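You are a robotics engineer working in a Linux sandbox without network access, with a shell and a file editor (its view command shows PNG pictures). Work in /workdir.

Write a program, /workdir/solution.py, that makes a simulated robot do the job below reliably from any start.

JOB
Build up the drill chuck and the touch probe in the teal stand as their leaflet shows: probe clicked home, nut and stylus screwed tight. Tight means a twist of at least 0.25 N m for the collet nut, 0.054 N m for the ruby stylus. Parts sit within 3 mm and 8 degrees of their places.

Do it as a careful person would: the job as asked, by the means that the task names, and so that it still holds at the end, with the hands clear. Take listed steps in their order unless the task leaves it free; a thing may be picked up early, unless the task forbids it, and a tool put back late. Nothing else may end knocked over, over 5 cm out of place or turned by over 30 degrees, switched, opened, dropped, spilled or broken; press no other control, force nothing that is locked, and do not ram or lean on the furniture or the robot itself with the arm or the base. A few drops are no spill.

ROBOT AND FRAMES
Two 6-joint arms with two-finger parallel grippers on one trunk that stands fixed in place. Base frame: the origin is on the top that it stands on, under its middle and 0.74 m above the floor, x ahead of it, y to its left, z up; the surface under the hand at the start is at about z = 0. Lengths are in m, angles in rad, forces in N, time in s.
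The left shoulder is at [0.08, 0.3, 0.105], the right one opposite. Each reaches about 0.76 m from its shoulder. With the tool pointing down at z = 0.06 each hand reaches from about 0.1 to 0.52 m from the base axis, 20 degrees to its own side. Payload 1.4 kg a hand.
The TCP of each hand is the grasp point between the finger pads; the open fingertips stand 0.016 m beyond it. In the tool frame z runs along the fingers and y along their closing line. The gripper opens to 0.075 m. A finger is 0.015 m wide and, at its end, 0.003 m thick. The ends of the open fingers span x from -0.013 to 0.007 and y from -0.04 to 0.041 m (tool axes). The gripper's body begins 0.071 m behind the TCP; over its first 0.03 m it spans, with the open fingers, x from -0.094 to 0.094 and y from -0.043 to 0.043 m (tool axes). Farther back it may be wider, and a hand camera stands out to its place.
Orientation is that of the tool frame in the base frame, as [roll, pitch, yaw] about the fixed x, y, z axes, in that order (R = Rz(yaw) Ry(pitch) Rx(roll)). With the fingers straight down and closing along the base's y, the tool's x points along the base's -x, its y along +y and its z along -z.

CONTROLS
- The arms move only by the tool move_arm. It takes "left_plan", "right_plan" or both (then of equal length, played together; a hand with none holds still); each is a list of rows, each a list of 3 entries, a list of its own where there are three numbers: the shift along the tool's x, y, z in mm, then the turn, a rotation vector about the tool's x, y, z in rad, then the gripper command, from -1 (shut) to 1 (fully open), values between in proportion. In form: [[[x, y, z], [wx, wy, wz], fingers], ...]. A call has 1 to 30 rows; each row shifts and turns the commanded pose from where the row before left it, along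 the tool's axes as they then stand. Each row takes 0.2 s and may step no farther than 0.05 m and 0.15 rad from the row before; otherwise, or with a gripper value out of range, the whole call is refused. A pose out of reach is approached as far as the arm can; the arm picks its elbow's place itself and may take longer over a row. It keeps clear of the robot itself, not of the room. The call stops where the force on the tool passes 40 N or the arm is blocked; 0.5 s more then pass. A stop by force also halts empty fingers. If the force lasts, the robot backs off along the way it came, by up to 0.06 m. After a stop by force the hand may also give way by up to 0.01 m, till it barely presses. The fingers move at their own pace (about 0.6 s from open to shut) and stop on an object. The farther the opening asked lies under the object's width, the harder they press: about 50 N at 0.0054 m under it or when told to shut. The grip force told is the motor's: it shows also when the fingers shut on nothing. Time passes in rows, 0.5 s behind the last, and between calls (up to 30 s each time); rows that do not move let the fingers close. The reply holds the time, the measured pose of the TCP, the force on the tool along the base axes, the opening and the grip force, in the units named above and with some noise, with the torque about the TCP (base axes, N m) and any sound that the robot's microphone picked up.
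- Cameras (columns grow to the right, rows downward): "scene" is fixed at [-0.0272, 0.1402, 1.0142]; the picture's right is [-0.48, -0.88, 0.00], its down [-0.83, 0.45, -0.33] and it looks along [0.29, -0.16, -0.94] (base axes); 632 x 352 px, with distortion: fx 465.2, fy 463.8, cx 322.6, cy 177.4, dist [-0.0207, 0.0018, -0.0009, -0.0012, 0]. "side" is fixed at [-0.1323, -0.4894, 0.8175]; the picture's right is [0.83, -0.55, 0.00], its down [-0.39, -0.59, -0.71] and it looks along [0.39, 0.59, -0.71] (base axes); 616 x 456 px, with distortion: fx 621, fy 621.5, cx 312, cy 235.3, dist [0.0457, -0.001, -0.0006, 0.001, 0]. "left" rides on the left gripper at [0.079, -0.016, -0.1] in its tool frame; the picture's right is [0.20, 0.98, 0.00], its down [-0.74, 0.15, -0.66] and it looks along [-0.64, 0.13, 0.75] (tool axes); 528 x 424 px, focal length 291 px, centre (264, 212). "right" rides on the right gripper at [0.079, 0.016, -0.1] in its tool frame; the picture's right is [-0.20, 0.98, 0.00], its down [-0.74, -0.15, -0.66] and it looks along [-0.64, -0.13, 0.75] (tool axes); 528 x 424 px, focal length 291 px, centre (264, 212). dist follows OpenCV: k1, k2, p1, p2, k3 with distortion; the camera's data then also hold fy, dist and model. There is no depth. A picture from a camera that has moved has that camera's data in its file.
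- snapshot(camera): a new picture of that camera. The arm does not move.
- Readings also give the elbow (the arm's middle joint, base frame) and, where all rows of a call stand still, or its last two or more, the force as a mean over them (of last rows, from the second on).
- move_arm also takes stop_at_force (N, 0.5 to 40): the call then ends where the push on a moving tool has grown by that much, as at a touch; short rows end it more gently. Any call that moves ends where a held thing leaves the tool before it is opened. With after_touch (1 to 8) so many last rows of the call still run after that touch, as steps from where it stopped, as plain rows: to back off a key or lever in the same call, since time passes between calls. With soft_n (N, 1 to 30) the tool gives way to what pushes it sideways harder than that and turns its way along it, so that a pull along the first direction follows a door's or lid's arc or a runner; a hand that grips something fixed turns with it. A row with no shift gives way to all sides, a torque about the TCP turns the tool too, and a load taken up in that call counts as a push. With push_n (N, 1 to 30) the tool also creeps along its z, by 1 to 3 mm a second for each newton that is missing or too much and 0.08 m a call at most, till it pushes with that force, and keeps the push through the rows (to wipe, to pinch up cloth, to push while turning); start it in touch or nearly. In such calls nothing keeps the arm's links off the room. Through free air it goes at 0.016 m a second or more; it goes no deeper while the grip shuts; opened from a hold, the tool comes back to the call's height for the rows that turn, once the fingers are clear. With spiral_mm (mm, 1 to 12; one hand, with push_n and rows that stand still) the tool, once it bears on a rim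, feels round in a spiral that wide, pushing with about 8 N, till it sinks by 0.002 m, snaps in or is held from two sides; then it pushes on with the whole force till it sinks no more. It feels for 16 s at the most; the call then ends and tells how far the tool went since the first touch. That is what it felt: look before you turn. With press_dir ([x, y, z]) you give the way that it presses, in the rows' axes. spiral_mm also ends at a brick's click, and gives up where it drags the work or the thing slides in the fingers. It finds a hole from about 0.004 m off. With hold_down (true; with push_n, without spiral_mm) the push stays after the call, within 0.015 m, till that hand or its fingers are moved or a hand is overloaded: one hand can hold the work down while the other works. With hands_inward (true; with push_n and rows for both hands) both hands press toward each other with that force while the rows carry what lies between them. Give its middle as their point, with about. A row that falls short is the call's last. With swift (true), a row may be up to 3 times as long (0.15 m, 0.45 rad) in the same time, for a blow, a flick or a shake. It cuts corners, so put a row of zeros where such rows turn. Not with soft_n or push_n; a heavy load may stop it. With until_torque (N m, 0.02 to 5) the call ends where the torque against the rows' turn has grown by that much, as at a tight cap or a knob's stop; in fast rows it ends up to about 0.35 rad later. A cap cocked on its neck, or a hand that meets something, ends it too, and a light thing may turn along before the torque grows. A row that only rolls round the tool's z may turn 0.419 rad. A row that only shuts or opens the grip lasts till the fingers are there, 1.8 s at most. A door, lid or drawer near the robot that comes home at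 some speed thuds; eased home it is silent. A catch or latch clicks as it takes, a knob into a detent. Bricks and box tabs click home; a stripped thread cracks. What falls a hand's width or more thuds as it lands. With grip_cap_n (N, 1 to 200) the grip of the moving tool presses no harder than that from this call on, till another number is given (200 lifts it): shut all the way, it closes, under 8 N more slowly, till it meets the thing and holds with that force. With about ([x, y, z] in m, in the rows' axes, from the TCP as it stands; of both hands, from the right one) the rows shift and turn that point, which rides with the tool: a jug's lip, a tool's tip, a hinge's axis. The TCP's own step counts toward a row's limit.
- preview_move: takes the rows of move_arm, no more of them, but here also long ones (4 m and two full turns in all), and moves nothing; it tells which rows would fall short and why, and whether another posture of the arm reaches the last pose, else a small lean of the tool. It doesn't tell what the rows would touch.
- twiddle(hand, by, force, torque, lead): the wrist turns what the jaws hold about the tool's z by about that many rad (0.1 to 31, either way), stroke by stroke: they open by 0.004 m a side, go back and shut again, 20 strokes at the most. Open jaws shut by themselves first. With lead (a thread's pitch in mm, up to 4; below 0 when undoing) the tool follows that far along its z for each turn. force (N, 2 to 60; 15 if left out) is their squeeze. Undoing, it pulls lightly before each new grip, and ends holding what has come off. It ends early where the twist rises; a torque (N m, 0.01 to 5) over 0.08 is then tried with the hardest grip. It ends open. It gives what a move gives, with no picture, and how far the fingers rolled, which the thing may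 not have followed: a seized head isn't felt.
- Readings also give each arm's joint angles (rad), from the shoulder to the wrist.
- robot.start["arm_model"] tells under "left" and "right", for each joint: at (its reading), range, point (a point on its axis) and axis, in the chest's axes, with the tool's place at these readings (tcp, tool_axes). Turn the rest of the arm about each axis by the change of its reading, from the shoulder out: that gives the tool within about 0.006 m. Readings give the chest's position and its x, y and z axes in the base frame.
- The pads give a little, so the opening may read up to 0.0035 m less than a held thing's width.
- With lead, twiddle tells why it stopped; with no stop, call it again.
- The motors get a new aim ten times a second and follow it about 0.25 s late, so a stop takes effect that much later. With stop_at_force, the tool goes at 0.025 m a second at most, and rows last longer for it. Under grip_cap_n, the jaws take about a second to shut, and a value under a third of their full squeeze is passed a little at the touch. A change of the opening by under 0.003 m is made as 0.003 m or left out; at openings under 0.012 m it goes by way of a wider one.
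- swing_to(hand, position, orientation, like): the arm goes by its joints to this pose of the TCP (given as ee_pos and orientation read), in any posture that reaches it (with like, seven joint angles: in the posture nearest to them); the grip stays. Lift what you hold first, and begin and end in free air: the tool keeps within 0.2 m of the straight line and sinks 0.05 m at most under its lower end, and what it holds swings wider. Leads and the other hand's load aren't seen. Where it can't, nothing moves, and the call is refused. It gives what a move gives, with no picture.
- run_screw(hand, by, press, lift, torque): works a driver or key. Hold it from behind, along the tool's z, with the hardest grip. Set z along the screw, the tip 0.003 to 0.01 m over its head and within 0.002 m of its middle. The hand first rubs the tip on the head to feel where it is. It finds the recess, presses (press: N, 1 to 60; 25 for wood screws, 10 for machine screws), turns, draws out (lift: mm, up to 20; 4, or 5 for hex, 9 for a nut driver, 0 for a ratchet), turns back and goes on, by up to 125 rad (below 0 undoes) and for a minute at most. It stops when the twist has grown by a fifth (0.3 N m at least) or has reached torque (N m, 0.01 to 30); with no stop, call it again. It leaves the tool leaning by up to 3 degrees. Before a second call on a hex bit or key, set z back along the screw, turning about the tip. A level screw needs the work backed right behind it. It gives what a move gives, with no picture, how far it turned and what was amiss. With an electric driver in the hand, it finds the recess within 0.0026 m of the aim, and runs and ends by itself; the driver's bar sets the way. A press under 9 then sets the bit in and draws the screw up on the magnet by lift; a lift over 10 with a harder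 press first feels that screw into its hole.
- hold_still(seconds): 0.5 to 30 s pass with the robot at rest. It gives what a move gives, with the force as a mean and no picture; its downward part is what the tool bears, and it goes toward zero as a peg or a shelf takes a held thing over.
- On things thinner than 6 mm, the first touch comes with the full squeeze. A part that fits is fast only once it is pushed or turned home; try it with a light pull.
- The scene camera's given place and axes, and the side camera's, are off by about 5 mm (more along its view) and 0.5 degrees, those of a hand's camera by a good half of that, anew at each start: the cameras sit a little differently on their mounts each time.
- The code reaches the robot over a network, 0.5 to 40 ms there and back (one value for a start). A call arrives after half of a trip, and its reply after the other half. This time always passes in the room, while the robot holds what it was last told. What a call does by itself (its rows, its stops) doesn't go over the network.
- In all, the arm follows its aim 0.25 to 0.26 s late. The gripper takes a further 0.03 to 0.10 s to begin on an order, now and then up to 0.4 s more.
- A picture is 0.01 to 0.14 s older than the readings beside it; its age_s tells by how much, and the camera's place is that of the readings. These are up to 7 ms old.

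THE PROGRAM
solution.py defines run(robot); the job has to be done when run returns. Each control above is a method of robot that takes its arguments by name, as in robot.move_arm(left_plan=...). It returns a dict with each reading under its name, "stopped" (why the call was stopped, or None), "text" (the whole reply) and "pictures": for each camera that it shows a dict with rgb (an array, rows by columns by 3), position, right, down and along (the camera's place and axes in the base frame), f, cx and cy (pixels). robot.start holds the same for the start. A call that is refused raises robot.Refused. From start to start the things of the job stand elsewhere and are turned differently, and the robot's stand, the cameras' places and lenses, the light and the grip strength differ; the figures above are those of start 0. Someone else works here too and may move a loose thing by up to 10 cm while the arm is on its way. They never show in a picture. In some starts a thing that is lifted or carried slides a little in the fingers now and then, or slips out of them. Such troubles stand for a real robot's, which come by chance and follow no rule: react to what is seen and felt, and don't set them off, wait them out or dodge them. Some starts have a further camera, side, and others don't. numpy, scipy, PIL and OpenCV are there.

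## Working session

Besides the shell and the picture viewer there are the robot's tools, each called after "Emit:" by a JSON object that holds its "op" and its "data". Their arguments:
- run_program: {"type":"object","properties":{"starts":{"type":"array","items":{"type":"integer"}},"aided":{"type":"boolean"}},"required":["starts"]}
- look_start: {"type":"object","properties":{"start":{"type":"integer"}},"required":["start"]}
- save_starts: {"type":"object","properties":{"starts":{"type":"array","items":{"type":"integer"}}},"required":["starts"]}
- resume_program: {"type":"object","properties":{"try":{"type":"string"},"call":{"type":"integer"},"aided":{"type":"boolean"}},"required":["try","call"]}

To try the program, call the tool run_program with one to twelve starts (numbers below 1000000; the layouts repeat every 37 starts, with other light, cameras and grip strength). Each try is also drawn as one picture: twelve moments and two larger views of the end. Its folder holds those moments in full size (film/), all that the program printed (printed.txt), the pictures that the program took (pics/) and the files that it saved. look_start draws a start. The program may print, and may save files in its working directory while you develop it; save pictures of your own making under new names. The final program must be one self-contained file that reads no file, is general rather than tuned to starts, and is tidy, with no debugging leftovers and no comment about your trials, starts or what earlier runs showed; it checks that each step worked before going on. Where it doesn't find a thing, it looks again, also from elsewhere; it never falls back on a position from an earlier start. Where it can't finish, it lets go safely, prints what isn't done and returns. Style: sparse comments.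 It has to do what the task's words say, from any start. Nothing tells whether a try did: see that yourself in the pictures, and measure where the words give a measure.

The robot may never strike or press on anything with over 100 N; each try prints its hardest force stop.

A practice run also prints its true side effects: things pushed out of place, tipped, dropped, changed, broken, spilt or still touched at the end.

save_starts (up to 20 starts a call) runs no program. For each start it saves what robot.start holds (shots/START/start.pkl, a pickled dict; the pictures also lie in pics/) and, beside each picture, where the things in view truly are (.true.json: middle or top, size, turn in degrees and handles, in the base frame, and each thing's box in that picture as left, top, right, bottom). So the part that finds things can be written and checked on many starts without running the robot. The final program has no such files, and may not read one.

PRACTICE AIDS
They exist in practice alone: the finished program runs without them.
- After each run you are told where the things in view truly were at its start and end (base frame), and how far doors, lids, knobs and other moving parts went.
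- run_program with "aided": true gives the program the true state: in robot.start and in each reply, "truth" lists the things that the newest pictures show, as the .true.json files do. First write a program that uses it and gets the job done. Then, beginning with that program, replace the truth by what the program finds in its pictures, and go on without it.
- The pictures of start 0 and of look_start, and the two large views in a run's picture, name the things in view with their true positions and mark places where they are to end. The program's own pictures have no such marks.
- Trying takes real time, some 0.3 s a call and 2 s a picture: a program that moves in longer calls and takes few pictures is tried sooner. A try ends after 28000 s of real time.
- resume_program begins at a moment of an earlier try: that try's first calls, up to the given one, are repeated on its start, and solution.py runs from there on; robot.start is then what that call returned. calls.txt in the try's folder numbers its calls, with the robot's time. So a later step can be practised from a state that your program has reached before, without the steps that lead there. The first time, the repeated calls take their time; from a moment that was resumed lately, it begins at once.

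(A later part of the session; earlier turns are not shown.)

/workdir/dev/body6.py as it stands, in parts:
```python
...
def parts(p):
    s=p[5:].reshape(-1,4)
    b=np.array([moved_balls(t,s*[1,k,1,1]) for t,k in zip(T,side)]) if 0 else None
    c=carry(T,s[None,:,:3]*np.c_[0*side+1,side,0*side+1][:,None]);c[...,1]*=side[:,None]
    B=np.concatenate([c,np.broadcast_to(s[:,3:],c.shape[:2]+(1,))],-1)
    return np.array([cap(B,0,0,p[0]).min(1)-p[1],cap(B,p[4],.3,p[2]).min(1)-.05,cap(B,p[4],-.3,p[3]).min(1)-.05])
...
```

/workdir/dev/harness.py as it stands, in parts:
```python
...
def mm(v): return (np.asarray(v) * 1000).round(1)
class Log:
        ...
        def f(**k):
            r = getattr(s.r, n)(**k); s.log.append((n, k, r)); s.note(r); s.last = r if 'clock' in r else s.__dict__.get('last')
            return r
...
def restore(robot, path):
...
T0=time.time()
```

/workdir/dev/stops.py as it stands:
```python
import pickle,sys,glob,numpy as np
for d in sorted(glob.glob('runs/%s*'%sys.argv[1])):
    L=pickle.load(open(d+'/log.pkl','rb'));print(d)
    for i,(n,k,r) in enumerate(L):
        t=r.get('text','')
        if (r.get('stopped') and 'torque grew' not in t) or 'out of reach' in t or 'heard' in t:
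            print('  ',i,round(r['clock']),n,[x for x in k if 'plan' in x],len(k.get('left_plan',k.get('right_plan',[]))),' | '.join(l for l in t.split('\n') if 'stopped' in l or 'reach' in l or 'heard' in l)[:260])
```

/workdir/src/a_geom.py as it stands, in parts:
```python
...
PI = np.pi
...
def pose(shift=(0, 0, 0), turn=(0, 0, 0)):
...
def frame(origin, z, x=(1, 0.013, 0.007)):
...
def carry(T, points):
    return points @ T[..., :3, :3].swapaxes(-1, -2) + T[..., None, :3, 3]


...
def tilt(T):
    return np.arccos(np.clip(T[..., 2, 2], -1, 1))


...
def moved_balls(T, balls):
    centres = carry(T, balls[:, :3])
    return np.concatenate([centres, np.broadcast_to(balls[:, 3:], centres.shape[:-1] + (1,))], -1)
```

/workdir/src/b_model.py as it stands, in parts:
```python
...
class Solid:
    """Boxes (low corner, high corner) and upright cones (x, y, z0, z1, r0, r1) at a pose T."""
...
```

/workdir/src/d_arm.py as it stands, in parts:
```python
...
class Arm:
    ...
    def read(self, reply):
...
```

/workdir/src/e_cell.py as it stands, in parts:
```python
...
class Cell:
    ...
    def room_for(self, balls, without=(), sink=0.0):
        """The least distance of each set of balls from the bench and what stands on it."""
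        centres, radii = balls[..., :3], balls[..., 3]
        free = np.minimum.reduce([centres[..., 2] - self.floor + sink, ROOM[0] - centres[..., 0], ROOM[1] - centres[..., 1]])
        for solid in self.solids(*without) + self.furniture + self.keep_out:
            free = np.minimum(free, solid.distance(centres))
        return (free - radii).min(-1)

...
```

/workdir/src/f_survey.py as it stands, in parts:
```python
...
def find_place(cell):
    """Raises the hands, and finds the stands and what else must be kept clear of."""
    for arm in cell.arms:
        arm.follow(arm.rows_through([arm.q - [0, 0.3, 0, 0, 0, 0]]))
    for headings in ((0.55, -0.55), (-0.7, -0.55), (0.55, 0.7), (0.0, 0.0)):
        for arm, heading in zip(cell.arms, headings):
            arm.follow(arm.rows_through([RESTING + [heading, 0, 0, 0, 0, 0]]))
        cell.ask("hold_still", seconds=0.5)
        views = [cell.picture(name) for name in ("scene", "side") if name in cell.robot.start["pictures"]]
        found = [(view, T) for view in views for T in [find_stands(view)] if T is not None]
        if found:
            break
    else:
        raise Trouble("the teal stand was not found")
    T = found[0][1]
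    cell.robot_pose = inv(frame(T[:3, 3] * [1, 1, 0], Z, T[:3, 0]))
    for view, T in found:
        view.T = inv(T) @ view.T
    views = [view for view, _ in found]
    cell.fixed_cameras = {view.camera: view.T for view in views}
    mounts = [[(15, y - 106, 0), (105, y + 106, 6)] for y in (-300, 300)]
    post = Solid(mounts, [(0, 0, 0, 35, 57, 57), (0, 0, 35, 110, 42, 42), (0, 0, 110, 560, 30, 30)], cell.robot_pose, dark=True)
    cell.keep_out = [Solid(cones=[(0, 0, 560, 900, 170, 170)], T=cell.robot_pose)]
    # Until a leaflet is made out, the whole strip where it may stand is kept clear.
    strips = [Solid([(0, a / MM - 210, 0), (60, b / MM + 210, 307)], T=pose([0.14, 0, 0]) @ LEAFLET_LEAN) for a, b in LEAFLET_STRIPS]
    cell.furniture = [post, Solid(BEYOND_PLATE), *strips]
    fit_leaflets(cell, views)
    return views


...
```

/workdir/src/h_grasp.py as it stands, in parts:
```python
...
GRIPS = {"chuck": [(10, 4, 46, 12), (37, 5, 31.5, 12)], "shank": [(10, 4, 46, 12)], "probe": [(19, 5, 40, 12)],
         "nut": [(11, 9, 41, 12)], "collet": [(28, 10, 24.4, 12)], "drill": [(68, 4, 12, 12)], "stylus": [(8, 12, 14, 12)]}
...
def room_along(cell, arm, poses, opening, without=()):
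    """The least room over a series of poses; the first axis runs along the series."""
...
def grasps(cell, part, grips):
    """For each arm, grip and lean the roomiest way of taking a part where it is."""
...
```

Emit:
{"op": "run_program", "data": {"starts": [9,11,14,16,28,29,33,30], "aided": true}}

```text
start 9: the program ran to its end; ended at 1440 s after 973 calls; force stops 0; side effects: none; picture: runs/033_start9/film.png
truly, at the start (base frame, m): collet chuck middle [0.359, -0.082, 0.022], turned 121.0 degrees; gold collet middle [0.121, -0.082, 0.016], turned 37.0 degrees; twist drill middle [0.199, -0.24, 0.052], turned -90.0 degrees; probe shank middle [0.15, 0.166, 0.02], turned 66.0 degrees; collet nut middle [0.262, -0.186, 0.032], turned -96.0 degrees; touch probe middle [0.304, 0.081, 0.02], turned -130.0 degrees; ruby stylus middle [0.261, -0.24, 0.047], turned -90.0 degrees; brass wedge middle [0.303, -0.319, 0.016], turned -87.0 degrees; aluminium billet middle [0.301, -0.4, 0.018], turned -2.0 degrees; sliding jaw middle [0.21, -0.338, 0.011], turned -92.0 degrees; fixed jaw middle [0.21, -0.402, 0.011], turned -92.0 degrees; leaflet middle [0.522, 0.015, 0.133], turned -90.0 degrees; leaflet middle [0.514, -0.58, 0.133], turned -90.0 degrees
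truly, at the end (base frame, m): collet chuck middle [0.257, 0.017, 0.071], turned -92.0 degrees; gold collet middle [0.257, 0.017, 0.124], turned 2.0 degrees; twist drill middle [0.257, 0.016, 0.156], turned 0.0 degrees; probe shank middle [0.257, -0.077, 0.064], turned -92.0 degrees; collet nut middle [0.257, 0.017, 0.133], turned -104.0 degrees; touch probe middle [0.257, -0.077, 0.132], turned 35.0 degrees; ruby stylus middle [0.257, -0.077, 0.187], turned -139.0 degrees; fixed jaw middle [0.21, -0.402, 0.011], turned -92.0 degrees; aluminium billet middle [0.301, -0.4, 0.018], turned -2.0 degrees; sliding jaw middle [0.21, -0.338, 0.011], turned -92.0 degrees; brass wedge middle [0.303, -0.319, 0.016], turned -87.0 degrees; leaflet middle [0.514, -0.58, 0.133], turned -90.0 degrees; fixed jaw middle [0.21, -0.758, 0.011], turned 92.0 degrees; aluminium billet middle [0.301, -0.76, 0.018], turned 2.0 degrees

start 11: the program ran to its end; ended at 1606 s after 1118 calls; force stops 0; side effects: none; picture: runs/033_start11/film.png
truly, at the start (base frame, m): collet chuck middle [0.374, 0.074, 0.022], turned 74.0 degrees; gold collet middle [0.388, -0.175, 0.016], turned 152.0 degrees; twist drill middle [0.199, -0.14, 0.052], turned -90.0 degrees; probe shank middle [0.177, 0.093, 0.02], turned 99.0 degrees; collet nut middle [0.263, -0.09, 0.032], turned -87.0 degrees; touch probe middle [0.161, -0.212, 0.02], turned -105.0 degrees; ruby stylus middle [0.261, -0.14, 0.047], turned -90.0 degrees; aluminium billet middle [0.301, -0.3, 0.018], turned -2.0 degrees; brass wedge middle [0.303, -0.219, 0.016], turned -87.0 degrees; leaflet middle [0.514, -0.48, 0.133], turned -90.0 degrees; fixed jaw middle [0.21, -0.302, 0.011], turned -92.0 degrees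; sliding jaw middle [0.21, -0.238, 0.011], turned -92.0 degrees; leaflet middle [0.518, 0.063, 0.133], turned -90.0 degrees; aluminium billet middle [0.301, -0.66, 0.018], turned 2.0 degrees; fixed jaw middle [0.21, -0.658, 0.011], turned 92.0 degrees
truly, at the end (base frame, m): collet chuck middle [0.257, 0.117, 0.071], turned -92.0 degrees; gold collet middle [0.257, 0.117, 0.124], turned -179.0 degrees; twist drill middle [0.257, 0.117, 0.156], turned -99.0 degrees; probe shank middle [0.257, 0.023, 0.064], turned -92.0 degrees; collet nut middle [0.257, 0.117, 0.133], turned -97.0 degrees; touch probe middle [0.257, 0.023, 0.132], turned 107.0 degrees; ruby stylus middle [0.257, 0.023, 0.187], turned -153.0 degrees; fixed jaw middle [0.21, -0.302, 0.011], turned -92.0 degrees; aluminium billet middle [0.301, -0.3, 0.018], turned -2.0 degrees; sliding jaw middle [0.21, -0.238, 0.011], turned -92.0 degrees; brass wedge middle [0.303, -0.219, 0.016], turned -87.0 degrees; fixed jaw middle [0.21, -0.658, 0.011], turned 92.0 degrees; leaflet middle [0.514, -0.48, 0.133], turned -90.0 degrees; aluminium billet middle [0.301, -0.66, 0.018], turned 2.0 degrees; sliding jaw middle [0.21, -0.722, 0.011], turned 92.0 degrees
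T: the collet doesn't go in

start 14: the program ran to its end; ended at 1578 s after 1060 calls; force stops 0; side effects: none; picture: runs/033_start14/film.png
truly, at the start (base frame, m): collet chuck middle [0.137, 0.544, 0.022], turned -116.0 degrees; gold collet middle [0.386, 0.193, 0.016], turned -51.0 degrees; twist drill middle [0.199, 0.16, 0.052], turned -90.0 degrees; probe shank middle [0.406, 0.368, 0.052], turned -9.0 degrees; collet nut middle [0.25, 0.204, 0.032], turned -88.0 degrees; touch probe middle [0.359, 0.293, 0.02], turned -19.0 degrees; ruby stylus middle [0.261, 0.16, 0.047], turned -90.0 degrees; leaflet middle [0.525, 0.336, 0.133], turned -88.0 degrees; aluminium billet middle [0.301, -0.36, 0.018], turned 2.0 degrees; leaflet middle [0.514, -0.18, 0.133], turned -90.0 degrees; fixed jaw middle [0.21, -0.358, 0.011], turned 92.0 degrees; brass wedge middle [0.303, 0.081, 0.016], turned -87.0 degrees; sliding jaw middle [0.21, 0.062, 0.011], turned -92.0 degrees; aluminium billet middle [0.301, 0.0, 0.018], turned -2.0 degrees; fixed jaw middle [0.21, -0.002, 0.011], turned -92.0 degrees
truly, at the end (base frame, m): collet chuck middle [0.257, 0.417, 0.071], turned -92.0 degrees; twist drill middle [0.257, 0.417, 0.156], turned -72.0 degrees; probe shank middle [0.257, 0.323, 0.064], turned -92.0 degrees; collet nut middle [0.257, 0.417, 0.133], turned -20.0 degrees; touch probe middle [0.257, 0.323, 0.132], turned 135.0 degrees; ruby stylus middle [0.257, 0.323, 0.187], turned -82.0 degrees; sliding jaw middle [0.21, -0.422, 0.011], turned 92.0 degrees; sliding jaw middle [0.21, 0.062, 0.011], turned -92.0 degrees; brass wedge middle [0.303, 0.081, 0.016], turned -87.0 degrees; fixed jaw middle [0.21, -0.358, 0.011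], turned 92.0 degrees; aluminium billet middle [0.301, -0.36, 0.018], turned 2.0 degrees; fixed jaw middle [0.21, -0.002, 0.011], turned -92.0 degrees; aluminium billet middle [0.301, 0.0, 0.018], turned -2.0 degrees; leaflet middle [0.525, 0.336, 0.133], turned -88.0 degrees; leaflet middle [0.514, -0.18, 0.133], turned -90.0 degrees

start 16: the program ran to its end; ended at 264 s after 98 calls; force stops 0; side effects: none; picture: runs/033_start16/film.png
truly, at the start (base frame, m): collet chuck middle [0.229, 0.485, 0.023], turned -75.0 degrees; gold collet middle [0.116, 0.153, 0.016], turned 53.0 degrees; twist drill middle [0.199, 0.16, 0.052], turned -90.0 degrees; probe shank middle [0.123, 0.509, 0.02], turned 106.0 degrees; collet nut middle [0.261, 0.218, 0.032], turned -90.0 degrees; touch probe middle [0.373, 0.298, 0.02], turned 6.0 degrees; ruby stylus middle [0.261, 0.16, 0.047], turned -90.0 degrees; aluminium billet middle [0.301, -0.36, 0.018], turned 2.0 degrees; leaflet middle [0.514, -0.18, 0.133], turned -90.0 degrees; leaflet middle [0.529, 0.415, 0.133], turned -91.0 degrees; sliding jaw middle [0.21, -0.422, 0.011], turned 92.0 degrees; brass wedge middle [0.303, 0.081, 0.016], turned -87.0 degrees; sliding jaw middle [0.21, 0.062, 0.011], turned -92.0 degrees; aluminium billet middle [0.301, 0.0, 0.018], turned -2.0 degrees; fixed jaw middle [0.21, -0.002, 0.011], turned -92.0 degrees
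truly, at the end (base frame, m): collet chuck middle [0.229, 0.485, 0.023], turned -75.0 degrees; gold collet middle [0.116, 0.153, 0.016], turned 53.0 degrees; twist drill middle [0.199, 0.16, 0.052], turned -90.0 degrees; probe shank middle [0.123, 0.509, 0.02], turned 106.0 degrees; collet nut middle [0.261, 0.218, 0.032], turned -90.0 degrees; touch probe middle [0.373, 0.298, 0.02], turned 6.0 degrees; ruby stylus middle [0.261, 0.16, 0.047], turned -90.0 degrees; sliding jaw middle [0.21, -0.422, 0.011], turned 92.0 degrees; fixed jaw middle [0.21, -0.358, 0.011], turned 92.0 degrees; aluminium billet middle [0.301, -0.36, 0.018], turned 2.0 degrees; sliding jaw middle [0.21, 0.062, 0.011], turned -92.0 degrees; brass wedge middle [0.303, 0.081, 0.016], turned -87.0 degrees; fixed jaw middle [0.21, -0.002, 0.011], turned -92.0 degrees; aluminium billet middle [0.301, 0.0, 0.018], turned -2.0 degrees; leaflet middle [0.514, -0.18, 0.133], turned -90.0 degrees
T: the hands can't get at the chuck
T: the hands can't get at the chuck
T: the hands can't get at the chuck
T: the hands can't get at the chuck
T: the hands can't get at the chuck
T: the hands can't get at the chuck
T: the hands can't get at the chuck
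T: the hands can't get at the chuck
Stopped because the hands can't get at the chuck. Not built in: chuck, shank, collet, drill, nut, probe, stylus.

start 28: the program ran to its end; ended at 1557 s after 1043 calls; force stops 0; side effects: none; picture: runs/033_start28/film.png
truly, at the start (base frame, m): collet chuck middle [0.156, 0.08, 0.02], turned 66.0 degrees; gold collet middle [0.157, 0.027, 0.016], turned 144.0 degrees; twist drill middle [0.199, -0.24, 0.052], turned -90.0 degrees; probe shank middle [0.114, 0.133, 0.017], turned 7.0 degrees; collet nut middle [0.251, -0.187, 0.032], turned -91.0 degrees; touch probe middle [0.376, -0.183, 0.02], turned -95.0 degrees; ruby stylus middle [0.261, -0.24, 0.047], turned -90.0 degrees; brass wedge middle [0.303, -0.319, 0.016], turned -87.0 degrees; aluminium billet middle [0.301, -0.4, 0.018], turned -2.0 degrees; sliding jaw middle [0.21, -0.338, 0.011], turned -92.0 degrees; fixed jaw middle [0.21, -0.402, 0.011], turned -92.0 degrees; leaflet middle [0.522, -0.063, 0.133], turned -93.0 degrees; leaflet middle [0.514, -0.58, 0.133], turned -90.0 degrees
truly, at the end (base frame, m): collet chuck middle [0.257, 0.017, 0.071], turned -92.0 degrees; twist drill middle [0.257, 0.017, 0.156], turned -1.0 degrees; probe shank middle [0.257, -0.077, 0.064], turned 88.0 degrees; collet nut middle [0.257, 0.017, 0.133], turned -97.0 degrees; touch probe middle [0.257, -0.077, 0.132], turned 154.0 degrees; ruby stylus middle [0.257, -0.077, 0.187], turned -136.0 degrees; fixed jaw middle [0.21, -0.402, 0.011], turned -92.0 degrees; aluminium billet middle [0.301, -0.4, 0.018], turned -2.0 degrees; sliding jaw middle [0.21, -0.338, 0.011], turned -92.0 degrees; brass wedge middle [0.303, -0.319, 0.016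], turned -87.0 degrees; leaflet middle [0.514, -0.58, 0.133], turned -90.0 degrees; fixed jaw middle [0.21, -0.758, 0.011], turned 92.0 degrees; aluminium billet middle [0.301, -0.76, 0.018], turned 2.0 degrees

start 29: the program ran to its end; ended at 1242 s after 749 calls; force stops 0; side effects: none; picture: runs/033_start29/film.png
truly, at the start (base frame, m): collet chuck middle [0.144, 0.006, 0.022], turned 177.0 degrees; gold collet middle [0.344, 0.17, 0.016], turned -68.0 degrees; twist drill middle [0.199, -0.14, 0.052], turned -90.0 degrees; probe shank middle [0.162, 0.175, 0.02], turned -135.0 degrees; collet nut middle [0.256, -0.094, 0.032], turned -84.0 degrees; touch probe middle [0.258, 0.192, 0.02], turned 83.0 degrees; ruby stylus middle [0.261, -0.14, 0.047], turned -90.0 degrees; aluminium billet middle [0.301, -0.3, 0.018], turned -2.0 degrees; brass wedge middle [0.303, -0.219, 0.016], turned -87.0 degrees; leaflet middle [0.514, -0.48, 0.133], turned -90.0 degrees; fixed jaw middle [0.21, -0.302, 0.011], turned -92.0 degrees; leaflet middle [0.502, 0.178, 0.133], turned -82.0 degrees; sliding jaw middle [0.21, -0.238, 0.011], turned -92.0 degrees; aluminium billet middle [0.301, -0.66, 0.018], turned 2.0 degrees; fixed jaw middle [0.21, -0.658, 0.011], turned 92.0 degrees
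truly, at the end (base frame, m): collet chuck middle [0.257, 0.117, 0.071], turned -92.0 degrees; twist drill middle [0.257, 0.118, 0.156], turned -99.0 degrees; probe shank middle [0.257, 0.023, 0.064], turned 88.0 degrees; collet nut middle [0.257, 0.117, 0.133], turned -101.0 degrees; touch probe middle [0.258, 0.192, 0.02], turned 83.0 degrees; ruby stylus middle [0.261, -0.14, 0.047], turned -90.0 degrees; fixed jaw middle [0.21, -0.302, 0.011], turned -92.0 degrees; aluminium billet middle [0.301, -0.3, 0.018], turned -2.0 degrees; sliding jaw middle [0.21, -0.238, 0.011], turned -92.0 degrees; brass wedge middle [0.303, -0.219, 0.016], turned -87.0 degrees; fixed jaw middle [0.21, -0.658, 0.011], turned 92.0 degrees; leaflet middle [0.514, -0.48, 0.133], turned -90.0 degrees; aluminium billet middle [0.301, -0.66, 0.018], turned 2.0 degrees; sliding jaw middle [0.21, -0.722, 0.011], turned 92.0 degrees; leaflet middle [0.502, 0.178, 0.133], turned -82.0 degrees
T: the chuck isn't where it was
T: the hands can't get at the probe
T: the hands can't get at the probe
T: the hands can't get at the probe
T: the hands can't get at the probe
T: the hands can't get at the probe
T: the hands can't get at the probe
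T: the hands can't get at the probe
T: the hands can't get at the probe
Stopped because the hands can't get at the probe. Not built in: probe, stylus.

start 33: the program ran to its end; ended at 1620 s after 1120 calls; force stops 0; side effects: none; picture: runs/033_start33/film.png
truly, at the start (base frame, m): collet chuck middle [0.308, 0.251, 0.022], turned 101.0 degrees; gold collet middle [0.174, 0.038, 0.016], turned 177.0 degrees; twist drill middle [0.199, -0.24, 0.052], turned -90.0 degrees; probe shank middle [0.197, 0.227, 0.02], turned 140.0 degrees; collet nut middle [0.262, -0.189, 0.032], turned -88.0 degrees; touch probe middle [0.069, -0.154, 0.02], turned -107.0 degrees; ruby stylus middle [0.261, -0.24, 0.047], turned -90.0 degrees; brass wedge middle [0.303, -0.319, 0.016], turned -87.0 degrees; aluminium billet middle [0.301, -0.4, 0.018], turned -2.0 degrees; sliding jaw middle [0.21, -0.338, 0.011], turned -92.0 degrees; fixed jaw middle [0.21, -0.402, 0.011], turned -92.0 degrees; leaflet middle [0.499, -0.025, 0.133], turned -83.0 degrees; leaflet middle [0.514, -0.58, 0.133], turned -90.0 degrees
truly, at the end (base frame, m): collet chuck middle [0.257, 0.017, 0.071], turned -92.0 degrees; gold collet middle [0.257, 0.017, 0.124], turned 176.0 degrees; twist drill middle [0.257, 0.017, 0.156], turned 4.0 degrees; probe shank middle [0.257, -0.077, 0.064], turned 88.0 degrees; collet nut middle [0.257, 0.017, 0.133], turned -84.0 degrees; touch probe middle [0.257, -0.077, 0.132], turned -172.0 degrees; ruby stylus middle [0.257, -0.077, 0.187], turned -49.0 degrees; fixed jaw middle [0.21, -0.402, 0.011], turned -92.0 degrees; aluminium billet middle [0.301, -0.4, 0.018], turned -2.0 degrees; sliding jaw middle [0.21, -0.338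, 0.011], turned -92.0 degrees; brass wedge middle [0.303, -0.319, 0.016], turned -87.0 degrees; leaflet middle [0.514, -0.58, 0.133], turned -90.0 degrees; fixed jaw middle [0.21, -0.758, 0.011], turned 92.0 degrees; aluminium billet middle [0.301, -0.76, 0.018], turned 2.0 degrees

start 30: the program ran to its end; ended at 1443 s after 1011 calls; force stops 0; side effects: none; picture: runs/033_start30/film.png
truly, at the start (base frame, m): collet chuck middle [0.146, 0.038, 0.022], turned -99.0 degrees; gold collet middle [0.154, 0.178, 0.016], turned 62.0 degrees; twist drill middle [0.199, -0.14, 0.052], turned -90.0 degrees; probe shank middle [0.258, 0.296, 0.018], turned -88.0 degrees; collet nut middle [0.256, -0.093, 0.032], turned -85.0 degrees; touch probe middle [0.359, 0.11, 0.02], turned -153.0 degrees; ruby stylus middle [0.261, -0.14, 0.047], turned -90.0 degrees; aluminium billet middle [0.301, -0.3, 0.018], turned -2.0 degrees; brass wedge middle [0.303, -0.219, 0.016], turned -87.0 degrees; fixed jaw middle [0.21, -0.302, 0.011], turned -92.0 degrees; leaflet middle [0.514, -0.48, 0.133], turned -90.0 degrees; sliding jaw middle [0.21, -0.238, 0.011], turned -92.0 degrees; leaflet middle [0.519, 0.01, 0.133], turned -94.0 degrees; aluminium billet middle [0.301, -0.66, 0.018], turned 2.0 degrees; fixed jaw middle [0.21, -0.658, 0.011], turned 92.0 degrees
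truly, at the end (base frame, m): collet chuck middle [0.257, 0.117, 0.071], turned -92.0 degrees; gold collet middle [0.257, 0.117, 0.124], turned 59.0 degrees; twist drill middle [0.257, 0.117, 0.156], turned -100.0 degrees; probe shank middle [0.257, 0.023, 0.064], turned 88.0 degrees; collet nut middle [0.257, 0.117, 0.133], turned -96.0 degrees; touch probe middle [0.257, 0.023, 0.132], turned 111.0 degrees; ruby stylus middle [0.257, 0.023, 0.187], turned -102.0 degrees; fixed jaw middle [0.21, -0.302, 0.011], turned -92.0 degrees; aluminium billet middle [0.301, -0.3, 0.018], turned -2.0 degrees; sliding jaw middle [0.21, -0.238, 0.011], turned -92.0 degrees; fixed jaw middle [0.21, -0.658, 0.011], turned 92.0 degrees; brass wedge middle [0.303, -0.219, 0.016], turned -87.0 degrees; aluminium billet middle [0.301, -0.66, 0.018], turned 2.0 degrees; leaflet middle [0.514, -0.48, 0.133], turned -90.0 degrees; sliding jaw middle [0.21, -0.722, 0.011], turned 92.0 degrees
```

```bash
cd /workdir; tail -qn1 runs/033*/dev.txt; grep -vE "^     (fit|low)|true" runs/033_start16/dev.txt | head -20; grep -m8 "fit chuck" runs/033_start16/dev.txt; grep -m3 "fit probe" runs/033_start29/dev.txt; ls runs/033_start16 runs/033_start16/pics | head -40 | tr '\n' ' '; python dev/stops.py 033 | cut -c1-200
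```

```text
END 1605.8 1118 1880
END 1577.8 1060 1676
END 263.9 98 339
END 1556.9 1043 1665
END 1242.0 749 1244
END 1443.3 1011 1590
END 1619.7 1120 1757
END 1439.6 973 1530
  leaflet [173.2  49.   -0.1]
  leaflet [ 156.6 -551.7    4.1]
  leaflet [173.2  48.2   0.3]
  leaflet [ 156.7 -551.4    3.9]
  leaflet [173.1  48.1   0.5]
  leaflet [ 157.  -551.8    2.7]
===== chuck 127.0 48 131
state before_chuck clock 127.0
TROUBLE chuck 127.0 the hands can't get at the chuck
 search chuck [-0.0197  0.1176  0.0223]
  leaflet [172.4  48.3   0.6]
  leaflet [ 156.4 -551.7    4.2]
  no way to take chuck left -14.0 135.0
TROUBLE chuck 154.8 the hands can't get at the chuck
 search chuck [-0.0196  0.1175  0.0225]
  leaflet [172.3  47.9   0.6]
  leaflet [ 156.5 -551.7    4.2]
TROUBLE chuck 162.3 the hands can't get at the chuck
 search chuck [-0.0197  0.1176  0.0223]
  leaflet [172.6  48.4   0.4]
     fit chuck [-19.7 117.6  22.3] [0.97 0.26 0.01] [   0.55    0.61    0.71 1005.  ]
     fit chuck [-19.6 117.6  22.3] [0.97 0.26 0.01] [   0.54    0.61    0.71 1005.  ]
     fit chuck [-18.6 117.6  20.8] [0.96 0.27 0.06] [   0.5     0.58    0.59 1030.  ]
     fit chuck [-19.7 117.6  22.3] [0.97 0.26 0.01] [   0.54    0.61    0.71 1009.  ]
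     fit chuck [-19.7 117.6  22.3] [0.97 0.26 0.01] [   0.54    0.61    0.71 1003.  ]
     fit chuck [-19.8 117.4  22.6] [0.97 0.25 0.  ] [  0.59   0.74   0.68 477.  ]
     fit chuck [-19.6 117.5  22.5] [0.97 0.26 0.01] [  0.59   0.74   0.68 477.  ]
     fit chuck [-18.2 119.7  20.7] [0.97 0.25 0.01] [  0.56   0.73   0.5  459.  ]
     fit probe [ 17.9 120.9  19.8] [-0.99  0.12 -0.04] [   0.5     0.51    0.76 1055.  ]
     fit probe [ 18.9 124.6  17.7] [-0.99  0.1  -0.06] [   0.48    0.61    0.52 1000.  ]
     fit probe [ 17.9 120.7  19.8] [-0.99  0.12 -0.03] [   0.5     0.51    0.78 1069.  ]
runs/033_start16: before_chuck.pkl calls.txt dev.txt film film.png log.pkl pics printed.txt solution.py  runs/033_start16/pics: 000_left.json 000_left.png 000_right.json 000_right.png 000_scene.json 000_scene.png 000_side.json 000_side.png 008_scene.json 008_scene.png 009_side.json 009_side.png 013_left.json 013_left.png 019_left.json 019_left.png 023_left.json 023_left.png 027_left.json 027_left.png 031_left.json 031_left.png 035_left.json 035_left.png 039_left.json 039_left.png 048_left.json 048_left.png runs/033_start11
   893 1268 move_arm ['left_plan'] 3 heard: snap
runs/033_start14
   807 1226 move_arm ['left_plan'] 3 heard: snap
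runs/033_start16
runs/033_start28
   124 290 move_arm ['right_plan'] 3 right hand out of reach, approached as far as the arm can: row 3 (row 3: the arm would meet the robot's body; short by 0.004 m and 0.0 rad)
   125 290 move_arm ['right_plan'] 1 right hand out of reach, approached as far as the arm can: row 1 (row 1: the arm would meet the robot's body; short by 0.009 m and 0.035 rad)
   126 291 move_arm ['right_plan'] 1 right hand out of reach, approached as far as the arm can: row 1 (row 1: the arm would meet the robot's body; short by 0.008 m and 0.035 rad)
   127 292 move_arm ['right_plan'] 1 right hand out of reach, approached as far as the arm can: row 1 (row 1: the arm would meet the robot's body; short by 0.008 m and 0.035 rad)
   128 292 move_arm ['right_plan'] 2 right hand out of reach, approached as far as the arm can: row 1 (row 1: the arm would meet the robot's body; short by 0.007 m and 0.017 rad)
   130 294 move_arm ['right_plan'] 3 right hand out of reach, approached as far as the arm can: row 1 (row 1: the arm would meet the robot's body; short by 0.006 m and 0.052 rad)
   131 294 move_arm ['right_plan'] 3 right hand out of reach, approached as far as the arm can: row 1 (row 1: the arm would meet the robot's body; short by 0.006 m and 0.052 rad)
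   132 295 move_arm ['right_plan'] 3 right hand out of reach, approached as far as the arm can: row 1 (row 1: the arm would meet the robot's body; short by 0.006 m and 0.052 rad)
   145 305 move_arm ['right_plan'] 1 right hand out of reach, approached as far as the arm can: row 1 (row 1: the arm would meet the robot's body; short by 0.006 m and 0.017 rad)
   146 306 move_arm ['right_plan'] 1 right hand out of reach, approached as far as the arm can: row 1 (row 1: the arm would meet the robot's body; short by 0.006 m and 0.017 rad)
   147 307 move_arm ['right_plan'] 1 right hand out of reach, approached as far as the arm can: row 1 (row 1: the arm would meet the robot's body; short by 0.007 m and 0.017 rad)
   817 1225 move_arm ['right_plan'] 3 heard: snap
runs/033_start29
runs/033_start30
   781 1085 move_arm ['left_plan'] 3 heard: snap
runs/033_start33
   776 1102 move_arm ['left_plan'] 2 left hand out of reach, approached as far as the arm can: row 1 (row 1: the arm would meet the robot's body; short by 0.005 m and 0.017 rad)
   777 1103 move_arm ['left_plan'] 3 left hand out of reach, approached as far as the arm can: row 1 (row 1: the arm would meet the robot's body; short by 0.02 m and 0.052 rad)
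   778 1104 move_arm ['left_plan'] 7 left hand out of reach, approached as far as the arm can: row 1 (row 1: the arm would meet the robot's body; short by 0.021 m and 0.052 rad)
   781 1106 move_arm ['left_plan'] 8 left hand out of reach, approached as far as the arm can: row 1 (row 1: the arm would meet the robot's body; short by 0.014 m and 0.052 rad)
   782 1107 move_arm ['left_plan'] 8 left hand out of reach, approached as far as the arm can: row 1 (row 1: the arm would meet the robot's body; short by 0.015 m and 0.052 rad)
   783 1108 move_arm ['left_plan'] 8 left hand out of reach, approached as far as the arm can: row 1 (row 1: the arm would meet the robot's body; short by 0.014 m and 0.052 rad)
   903 1280 move_arm ['right_plan'] 3 heard: snap
runs/033_start9
   741 1104 move_arm ['right_plan'] 3 heard: snap
```

Emit:
{"op": "look_start", "data": {"start": 16}}

```text
clock: 0.0
left_ee_pos: [0.397, 0.2961, 0.1125]
left_orientation: [-3.136, -0.023, 3.142]
left_contact_force: [-0.2, -0.1, 0.3]
left_wrist_torque: [0.02, 0.01, 0.04]
left_opening: 0.075
left_grasp_force: 0.1
left_joint angles: [0.007, 0.449, 0.0, 1.328, 1.388, 1.564, 0.007]
left_elbow: [0.1939, 0.2992, 0.3429]
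right_ee_pos: [0.3991, -0.2969, 0.1189]
right_orientation: [3.136, -0.026, 3.14]
right_contact_force: [-0.6, -0.1, -0.8]
right_wrist_torque: [0.0, -0.02, -0.04]
right_opening: 0.075
right_grasp_force: 0.1
right_joint angles: [0.005, 0.463, 0.0, 1.281, 1.424, 1.566, 0.007]
right_elbow: [0.198, -0.299, 0.3409]
chest position: [0.0001, -0.0, 0.1052]
chest axes: [[1.0, 0.0, 0.0], [0.0, 1.0, 0.0], [0.0, 0.0, 1.0]]
pictures: runs/034_start16/pics/000_scene.png, runs/034_start16/pics/000_right.png, runs/034_start16/pics/000_left.png, runs/034_start16/pics/000_side.png
```

Emit:
{"op": "look_start", "data": {"start": 29}}

```text
clock: 0.0
left_ee_pos: [0.3075, 0.2968, 0.1204]
left_orientation: [-3.136, -0.005, -3.14]
left_contact_force: [0.0, -0.5, -0.2]
left_wrist_torque: [0.0, 0.0, -0.03]
left_opening: 0.0749
left_grasp_force: 0.0
left_joint angles: [0.007, 0.079, 0.0, 1.763, 1.306, 1.566, 0.009]
left_elbow: [0.101, 0.3001, 0.368]
right_ee_pos: [0.399, -0.2958, 0.1191]
right_orientation: [3.131, -0.028, 3.14]
right_contact_force: [-0.3, -0.1, -0.3]
right_wrist_torque: [-0.02, -0.04, 0.01]
right_opening: 0.0749
right_grasp_force: 0.0
right_joint angles: [0.007, 0.463, 0.0, 1.281, 1.426, 1.56, 0.007]
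right_elbow: [0.1979, -0.2988, 0.3409]
chest position: [0.0, 0.0001, 0.1051]
chest axes: [[1.0, 0.0, 0.0], [0.0, 1.0, 0.0], [0.0, 0.0, 1.0]]
pictures: runs/035_start29/pics/000_scene.png, runs/035_start29/pics/000_right.png, runs/035_start29/pics/000_left.png, runs/035_start29/pics/000_side.png
```

```bash
cd /workdir && python -c "
import cv2,numpy as np
r=lambda f:cv2.imread(f)
ims=[r('runs/033_start16/pics/008_scene.png'),r('runs/033_start16/pics/013_left.png'),r('runs/033_start16/pics/023_left.png'),r('runs/033_start29/pics/008_scene.png')]
import glob
fs=sorted(glob.glob('runs/033_start29/pics/*_[lr]*.png'))[-2:]
ims+=[r(f) for f in fs]
ims=[cv2.resize(i,(640,int(i.shape[0]*640/i.shape[1]))) for i in ims]
ims=[cv2.copyMakeBorder(i,0,514-i.shape[0],0,0,0) for i in ims]
cv2.imwrite('tmp/m.png',np.vstack([np.hstack(ims[:3]),np.hstack(ims[3:])]))"
```

```text
(no output)
```

View /workdir/tmp/m.png

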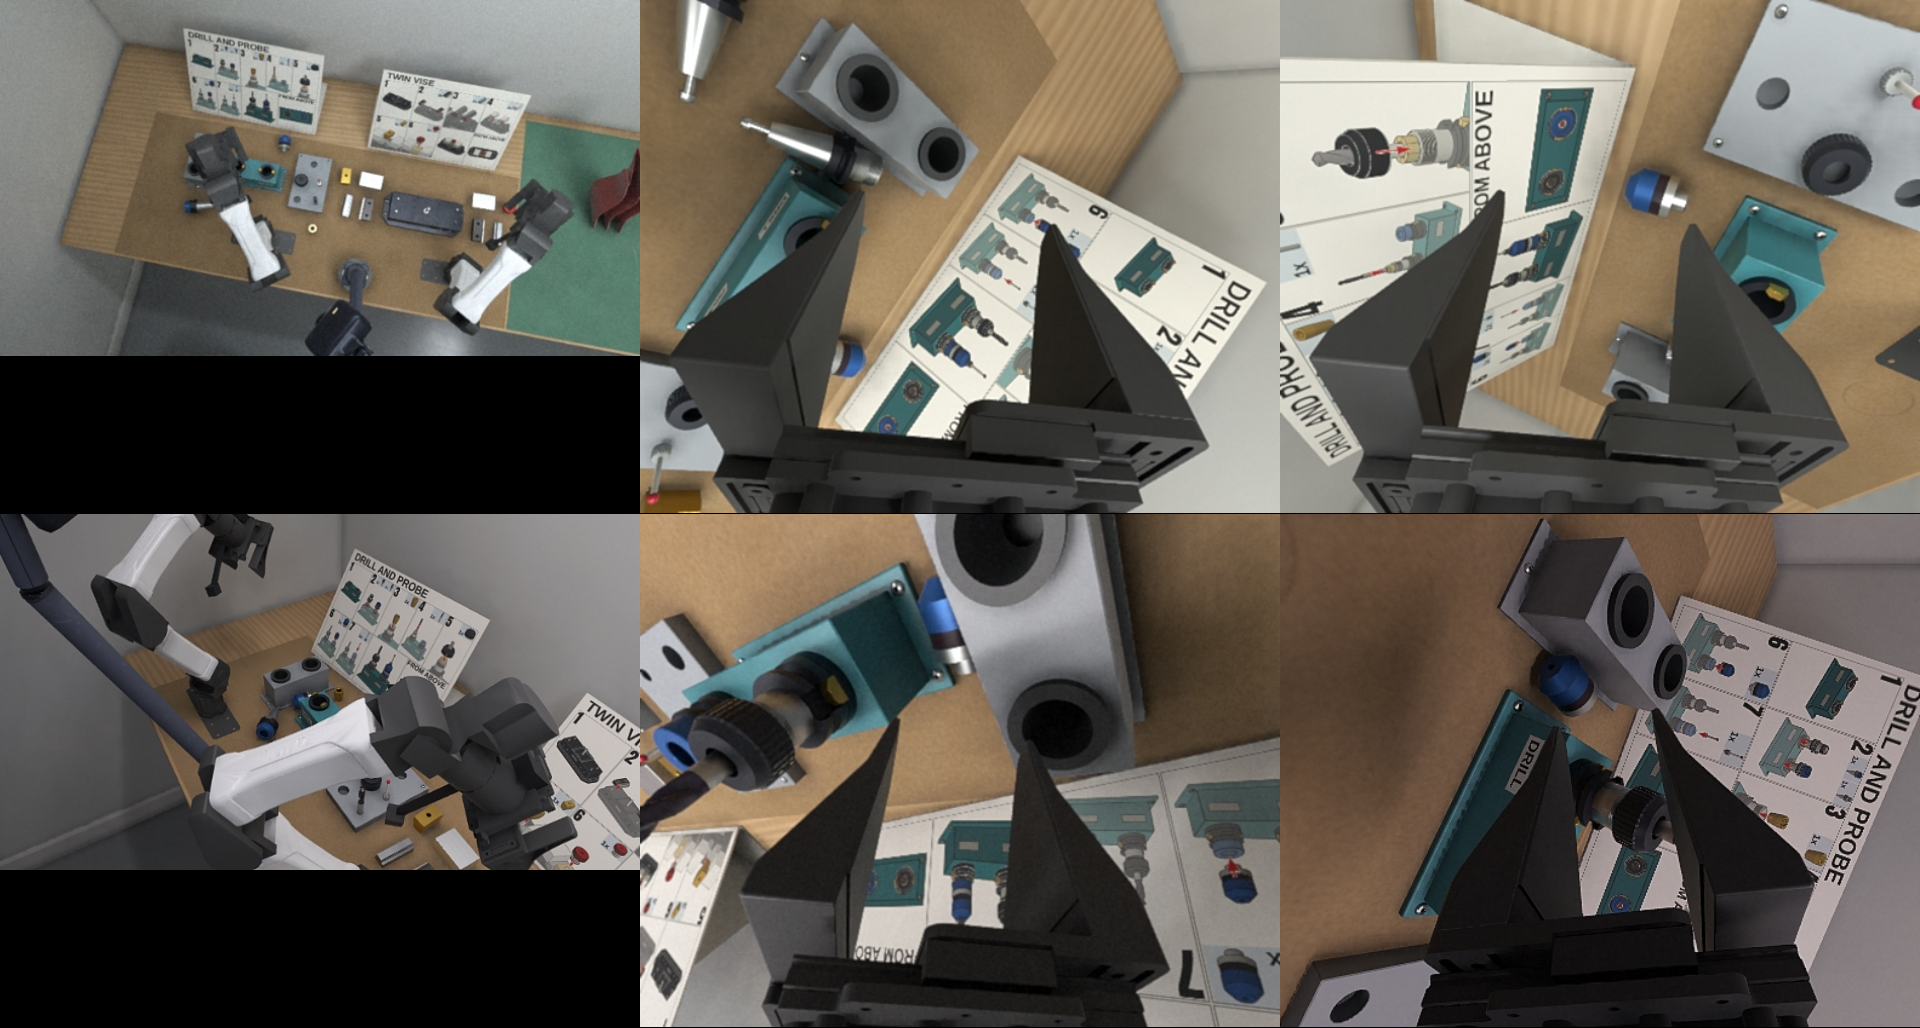

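```bash
cd /workdir && python - <<'EOF'
exec(open('dev/sub.py').read()) if False else None
open('dev/sub.py','w').write('''def sub(p,*pairs):
    s=open(p).read()
    for a,b in pairs:
        assert s.count(a)==1,(p,a,s.count(a))
        s=s.replace(a,b)
    open(p,'w').write(s)
''')
exec(open('dev/sub.py').read())
sub('src/f_survey.py',('''    cell.keep_out = [Solid(cones=[(0, 0, 560, 900, 170, 170)], T=cell.robot_pose)]
''','''    arm_feet = [(60, y, 0, 100, 62, 62) for y in (-300, 300)]
    cell.keep_out = [Solid(cones=[(0, 0, 560, 900, 170, 170), *arm_feet], T=cell.robot_pose)]
'''))
s=open('src/h_grasp.py').read()
s+='''

FINGERTIP = pose([0.001, 0, 0.016])


def shoves(cell, part):
    """Ways of sliding a hemmed-in part into the open with the shut fingertips: rating, arm, first pose, shift."""
    lying, axis = np.sin(tilt(part.T)) > 0.5, part.T[:3, 2]
    angles = np.arctan2(axis[1], axis[0]) + np.radians([0, 12, -12, 25, -25] if lying else [0, 30, 60, 90, 120, 150])
    balls, lengths, found = moved_balls(part.T, part.balls), np.arange(12) * 0.01, []
    for angle in np.r_[angles, angles + PI]:
        way = np.array([np.cos(angle), np.sin(angle), 0])
        space = cell.room_for(balls + lengths[:, None, None] * np.r_[way, 0], (part,), 1)
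        gain = np.where(np.minimum.accumulate(space) > min(space[0], 0) - 0.003, space.clip(0, 0.03) - 0.08 * lengths, -1)
        gain[:3] = -1
        if gain.max() < -0.5:
            continue
        end = 0 if (way @ axis if lying else axis[2]) > 0 else -1
        spot, radius, n = carry(part.T, np.array([part.z[end] * Z]))[0], part.r[end], 500
        offsets = cell.random.uniform(-0.4, 0.4, (n, 2)) @ np.array([np.cross(Z, way), Z]) * radius
        tips = spot - 0.008 * way + (offsets - 0.003 * Z if lying else 0.006 * Z - part.r.max() * way)
        first = frame(tips, cell.random.normal(size=(n, 3)) * 0.4 - Z, cell.random.normal(size=(n, 3))) @ inv(FINGERTIP)
        shift = (lengths[gain.argmax()] + 0.006) * way
        for arm in cell.arms:
            room = room_along(cell, arm, pose(np.array([0, 0.025, 0.05])[:, None, None] * Z) @ first, 0)
            ok = room > 0
            if ok.any():
                onward = np.vstack([np.linspace(shift, 0.2 * shift, 5), shift + 0.04 * Z])
                room[ok] = np.minimum(room[ok], room_along(cell, arm, pose(onward[:, None]) @ first[ok], 0, (part,)))
            if room.max() > 0.0005:
                straight = abs(way @ axis) if lying else 1
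                found.append((gain.max() + 3 * min(room.max(), 0.003) + 0.05 * straight, arm, first[room.argmax()], shift))
    return found
'''
open('src/h_grasp.py','w').write(s)
EOF
cat > dev/t16.py <<'EOF'
exec(open('/workdir/dev/lib.py').read())
for run,n in [a.split(':') for a in sys.argv[1:]]:
    cell,ex=restore(None,f'/workdir/runs/{run}/before_{n}.pkl');p=cell.parts[n];t0=time.time()
    cell.keep_out=[Solid(cones=[(0, 0, 560, 900, 170, 170), *[(60, y, 0, 100, 62, 62) for y in (-300, 300)]], T=cell.robot_pose)]
    F=shoves(cell,p);print(run,n,mm(p.T[:3,3]),p.T[:3,2],round(time.time()-t0,1));T0=p.T
    for r,arm,T,sh in sorted(F,key=lambda f:-f[0])[:5]:
        p.T=pose(sh)@T0;g=grasps(cell,p,GRIPS[n])
        print('  ',mm(r),arm.name,mm(T[:3,3]),T[:3,2].round(2),T[:3,0].round(2),mm(sh),'then',len(g),mm(max([x.room for x in g],default=-1)))
EOF
python dev/t16.py 033_start16:chuck 033_start29:probe 033_start9:shank 033_start28:chuck 033_start33:shank 030_start20:chuck 030_start13:collet
```

```text
033_start16 chuck [-19.7 117.6  22.3] [0.966  0.2585 0.0052] 1.1
   55.5 left [-99.5  99.2  32.7] [ 0.34  0.   -0.94] [ 0.34 -0.93  0.12] [36.   1.9  0. ] then 0 -1000
   52.4 left [-100.8   98.    33.3] [ 0.41  0.2  -0.89] [ 0.4  -0.92 -0.02] [35.5 -6.3  0. ] then 2 -1.7
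033_start29 probe [ 17.9 120.7  19.8] [-0.9916  0.1248 -0.0344] 1.3
   48.6 left [ 40.8 119.4  34.6] [-0.12  0.04 -0.99] [-0.99  0.05  0.12] [-34.3 -11.    0. ] then 0 -1000
033_start9 shank [-100.9  211.5   20.6] [0.4032 0.9089 0.1065] 4.3
   81.9 left [-131.2  136.8   26.2] [-0.04  0.3  -0.95] [ 1.    0.04 -0.02] [15.7 74.4  0. ] then 11 0.7
   81.9 right [-136.   134.9   23.9] [ 0.44  0.42 -0.79] [-0.84 -0.11 -0.53] [15.7 74.4  0. ] then 11 0.7
   81.2 left [-81.7 260.6  39. ] [-0.3  -0.33 -0.89] [-0.66 -0.6   0.44] [-50.5 -69.6   0. ] then 11 6.0
   76.8 left [-128.7  136.4   26. ] [ 0.03  0.3  -0.95] [0.98 0.2  0.09] [-0.9 46.   0. ] then 0 -1000
   76.8 right [-132.5  129.5   19.9] [ 0.28  0.71 -0.64] [-0.89  0.45  0.1 ] [-0.9 46.   0. ] then 0 -1000
033_start28 chuck [-109.4  114.3   21.6] [-0.8964  0.3663  0.2494] 0.7
033_start33 shank [-72.9 268.2  21. ] [-0.762   0.6387  0.1066] 0.3
030_start20 chuck [ 63.5 232.3  21.2] [-0.9855 -0.1698  0.0045] 1.7
   80.7 left [  0.6 229.8  36.9] [ 0.27 -0.23 -0.93] [ 0.09 -0.96  0.26] [89.2 35.6  0. ] then 12 6.0
   79.5 left [  0.5 231.   38.7] [ 0.19 -0.37 -0.91] [ 0.53 -0.75  0.41] [54.2 37.6  0. ] then 13 6.0
   70.3 left [141.5 242.8  33.6] [-0.19 -0.02 -0.98] [ 0.03 -1.    0.01] [-111.9   30.5    0. ] then 0 -1000
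   67.5 left [ -1.3 227.1  31.9] [ 0.49 -0.4  -0.77] [ 0.11 -0.85  0.51] [84.8 14.6  0. ] then 6 6.0
   56.5 left [141.5 247.8  32.9] [-0.18 -0.19 -0.97] [ 0.19 -0.97  0.16] [-36.    1.4   0. ] then 0 -1000
030_start13 collet [-90.2  10.2  -0.1] [-0.0017 -0.0078  1.    ] 2.6
   83.8 left [-92.9 -12.8  21.5] [-0.11  0.14 -0.98] [0.06 0.99 0.14] [ 7.6 35.2  0. ] then 1 -1.4
   70.9 left [-102.5  -12.2   20.1] [-0.12  0.41 -0.9 ] [0.54 0.79 0.29] [24.2 26.6  0. ] then 1 -1.6
```

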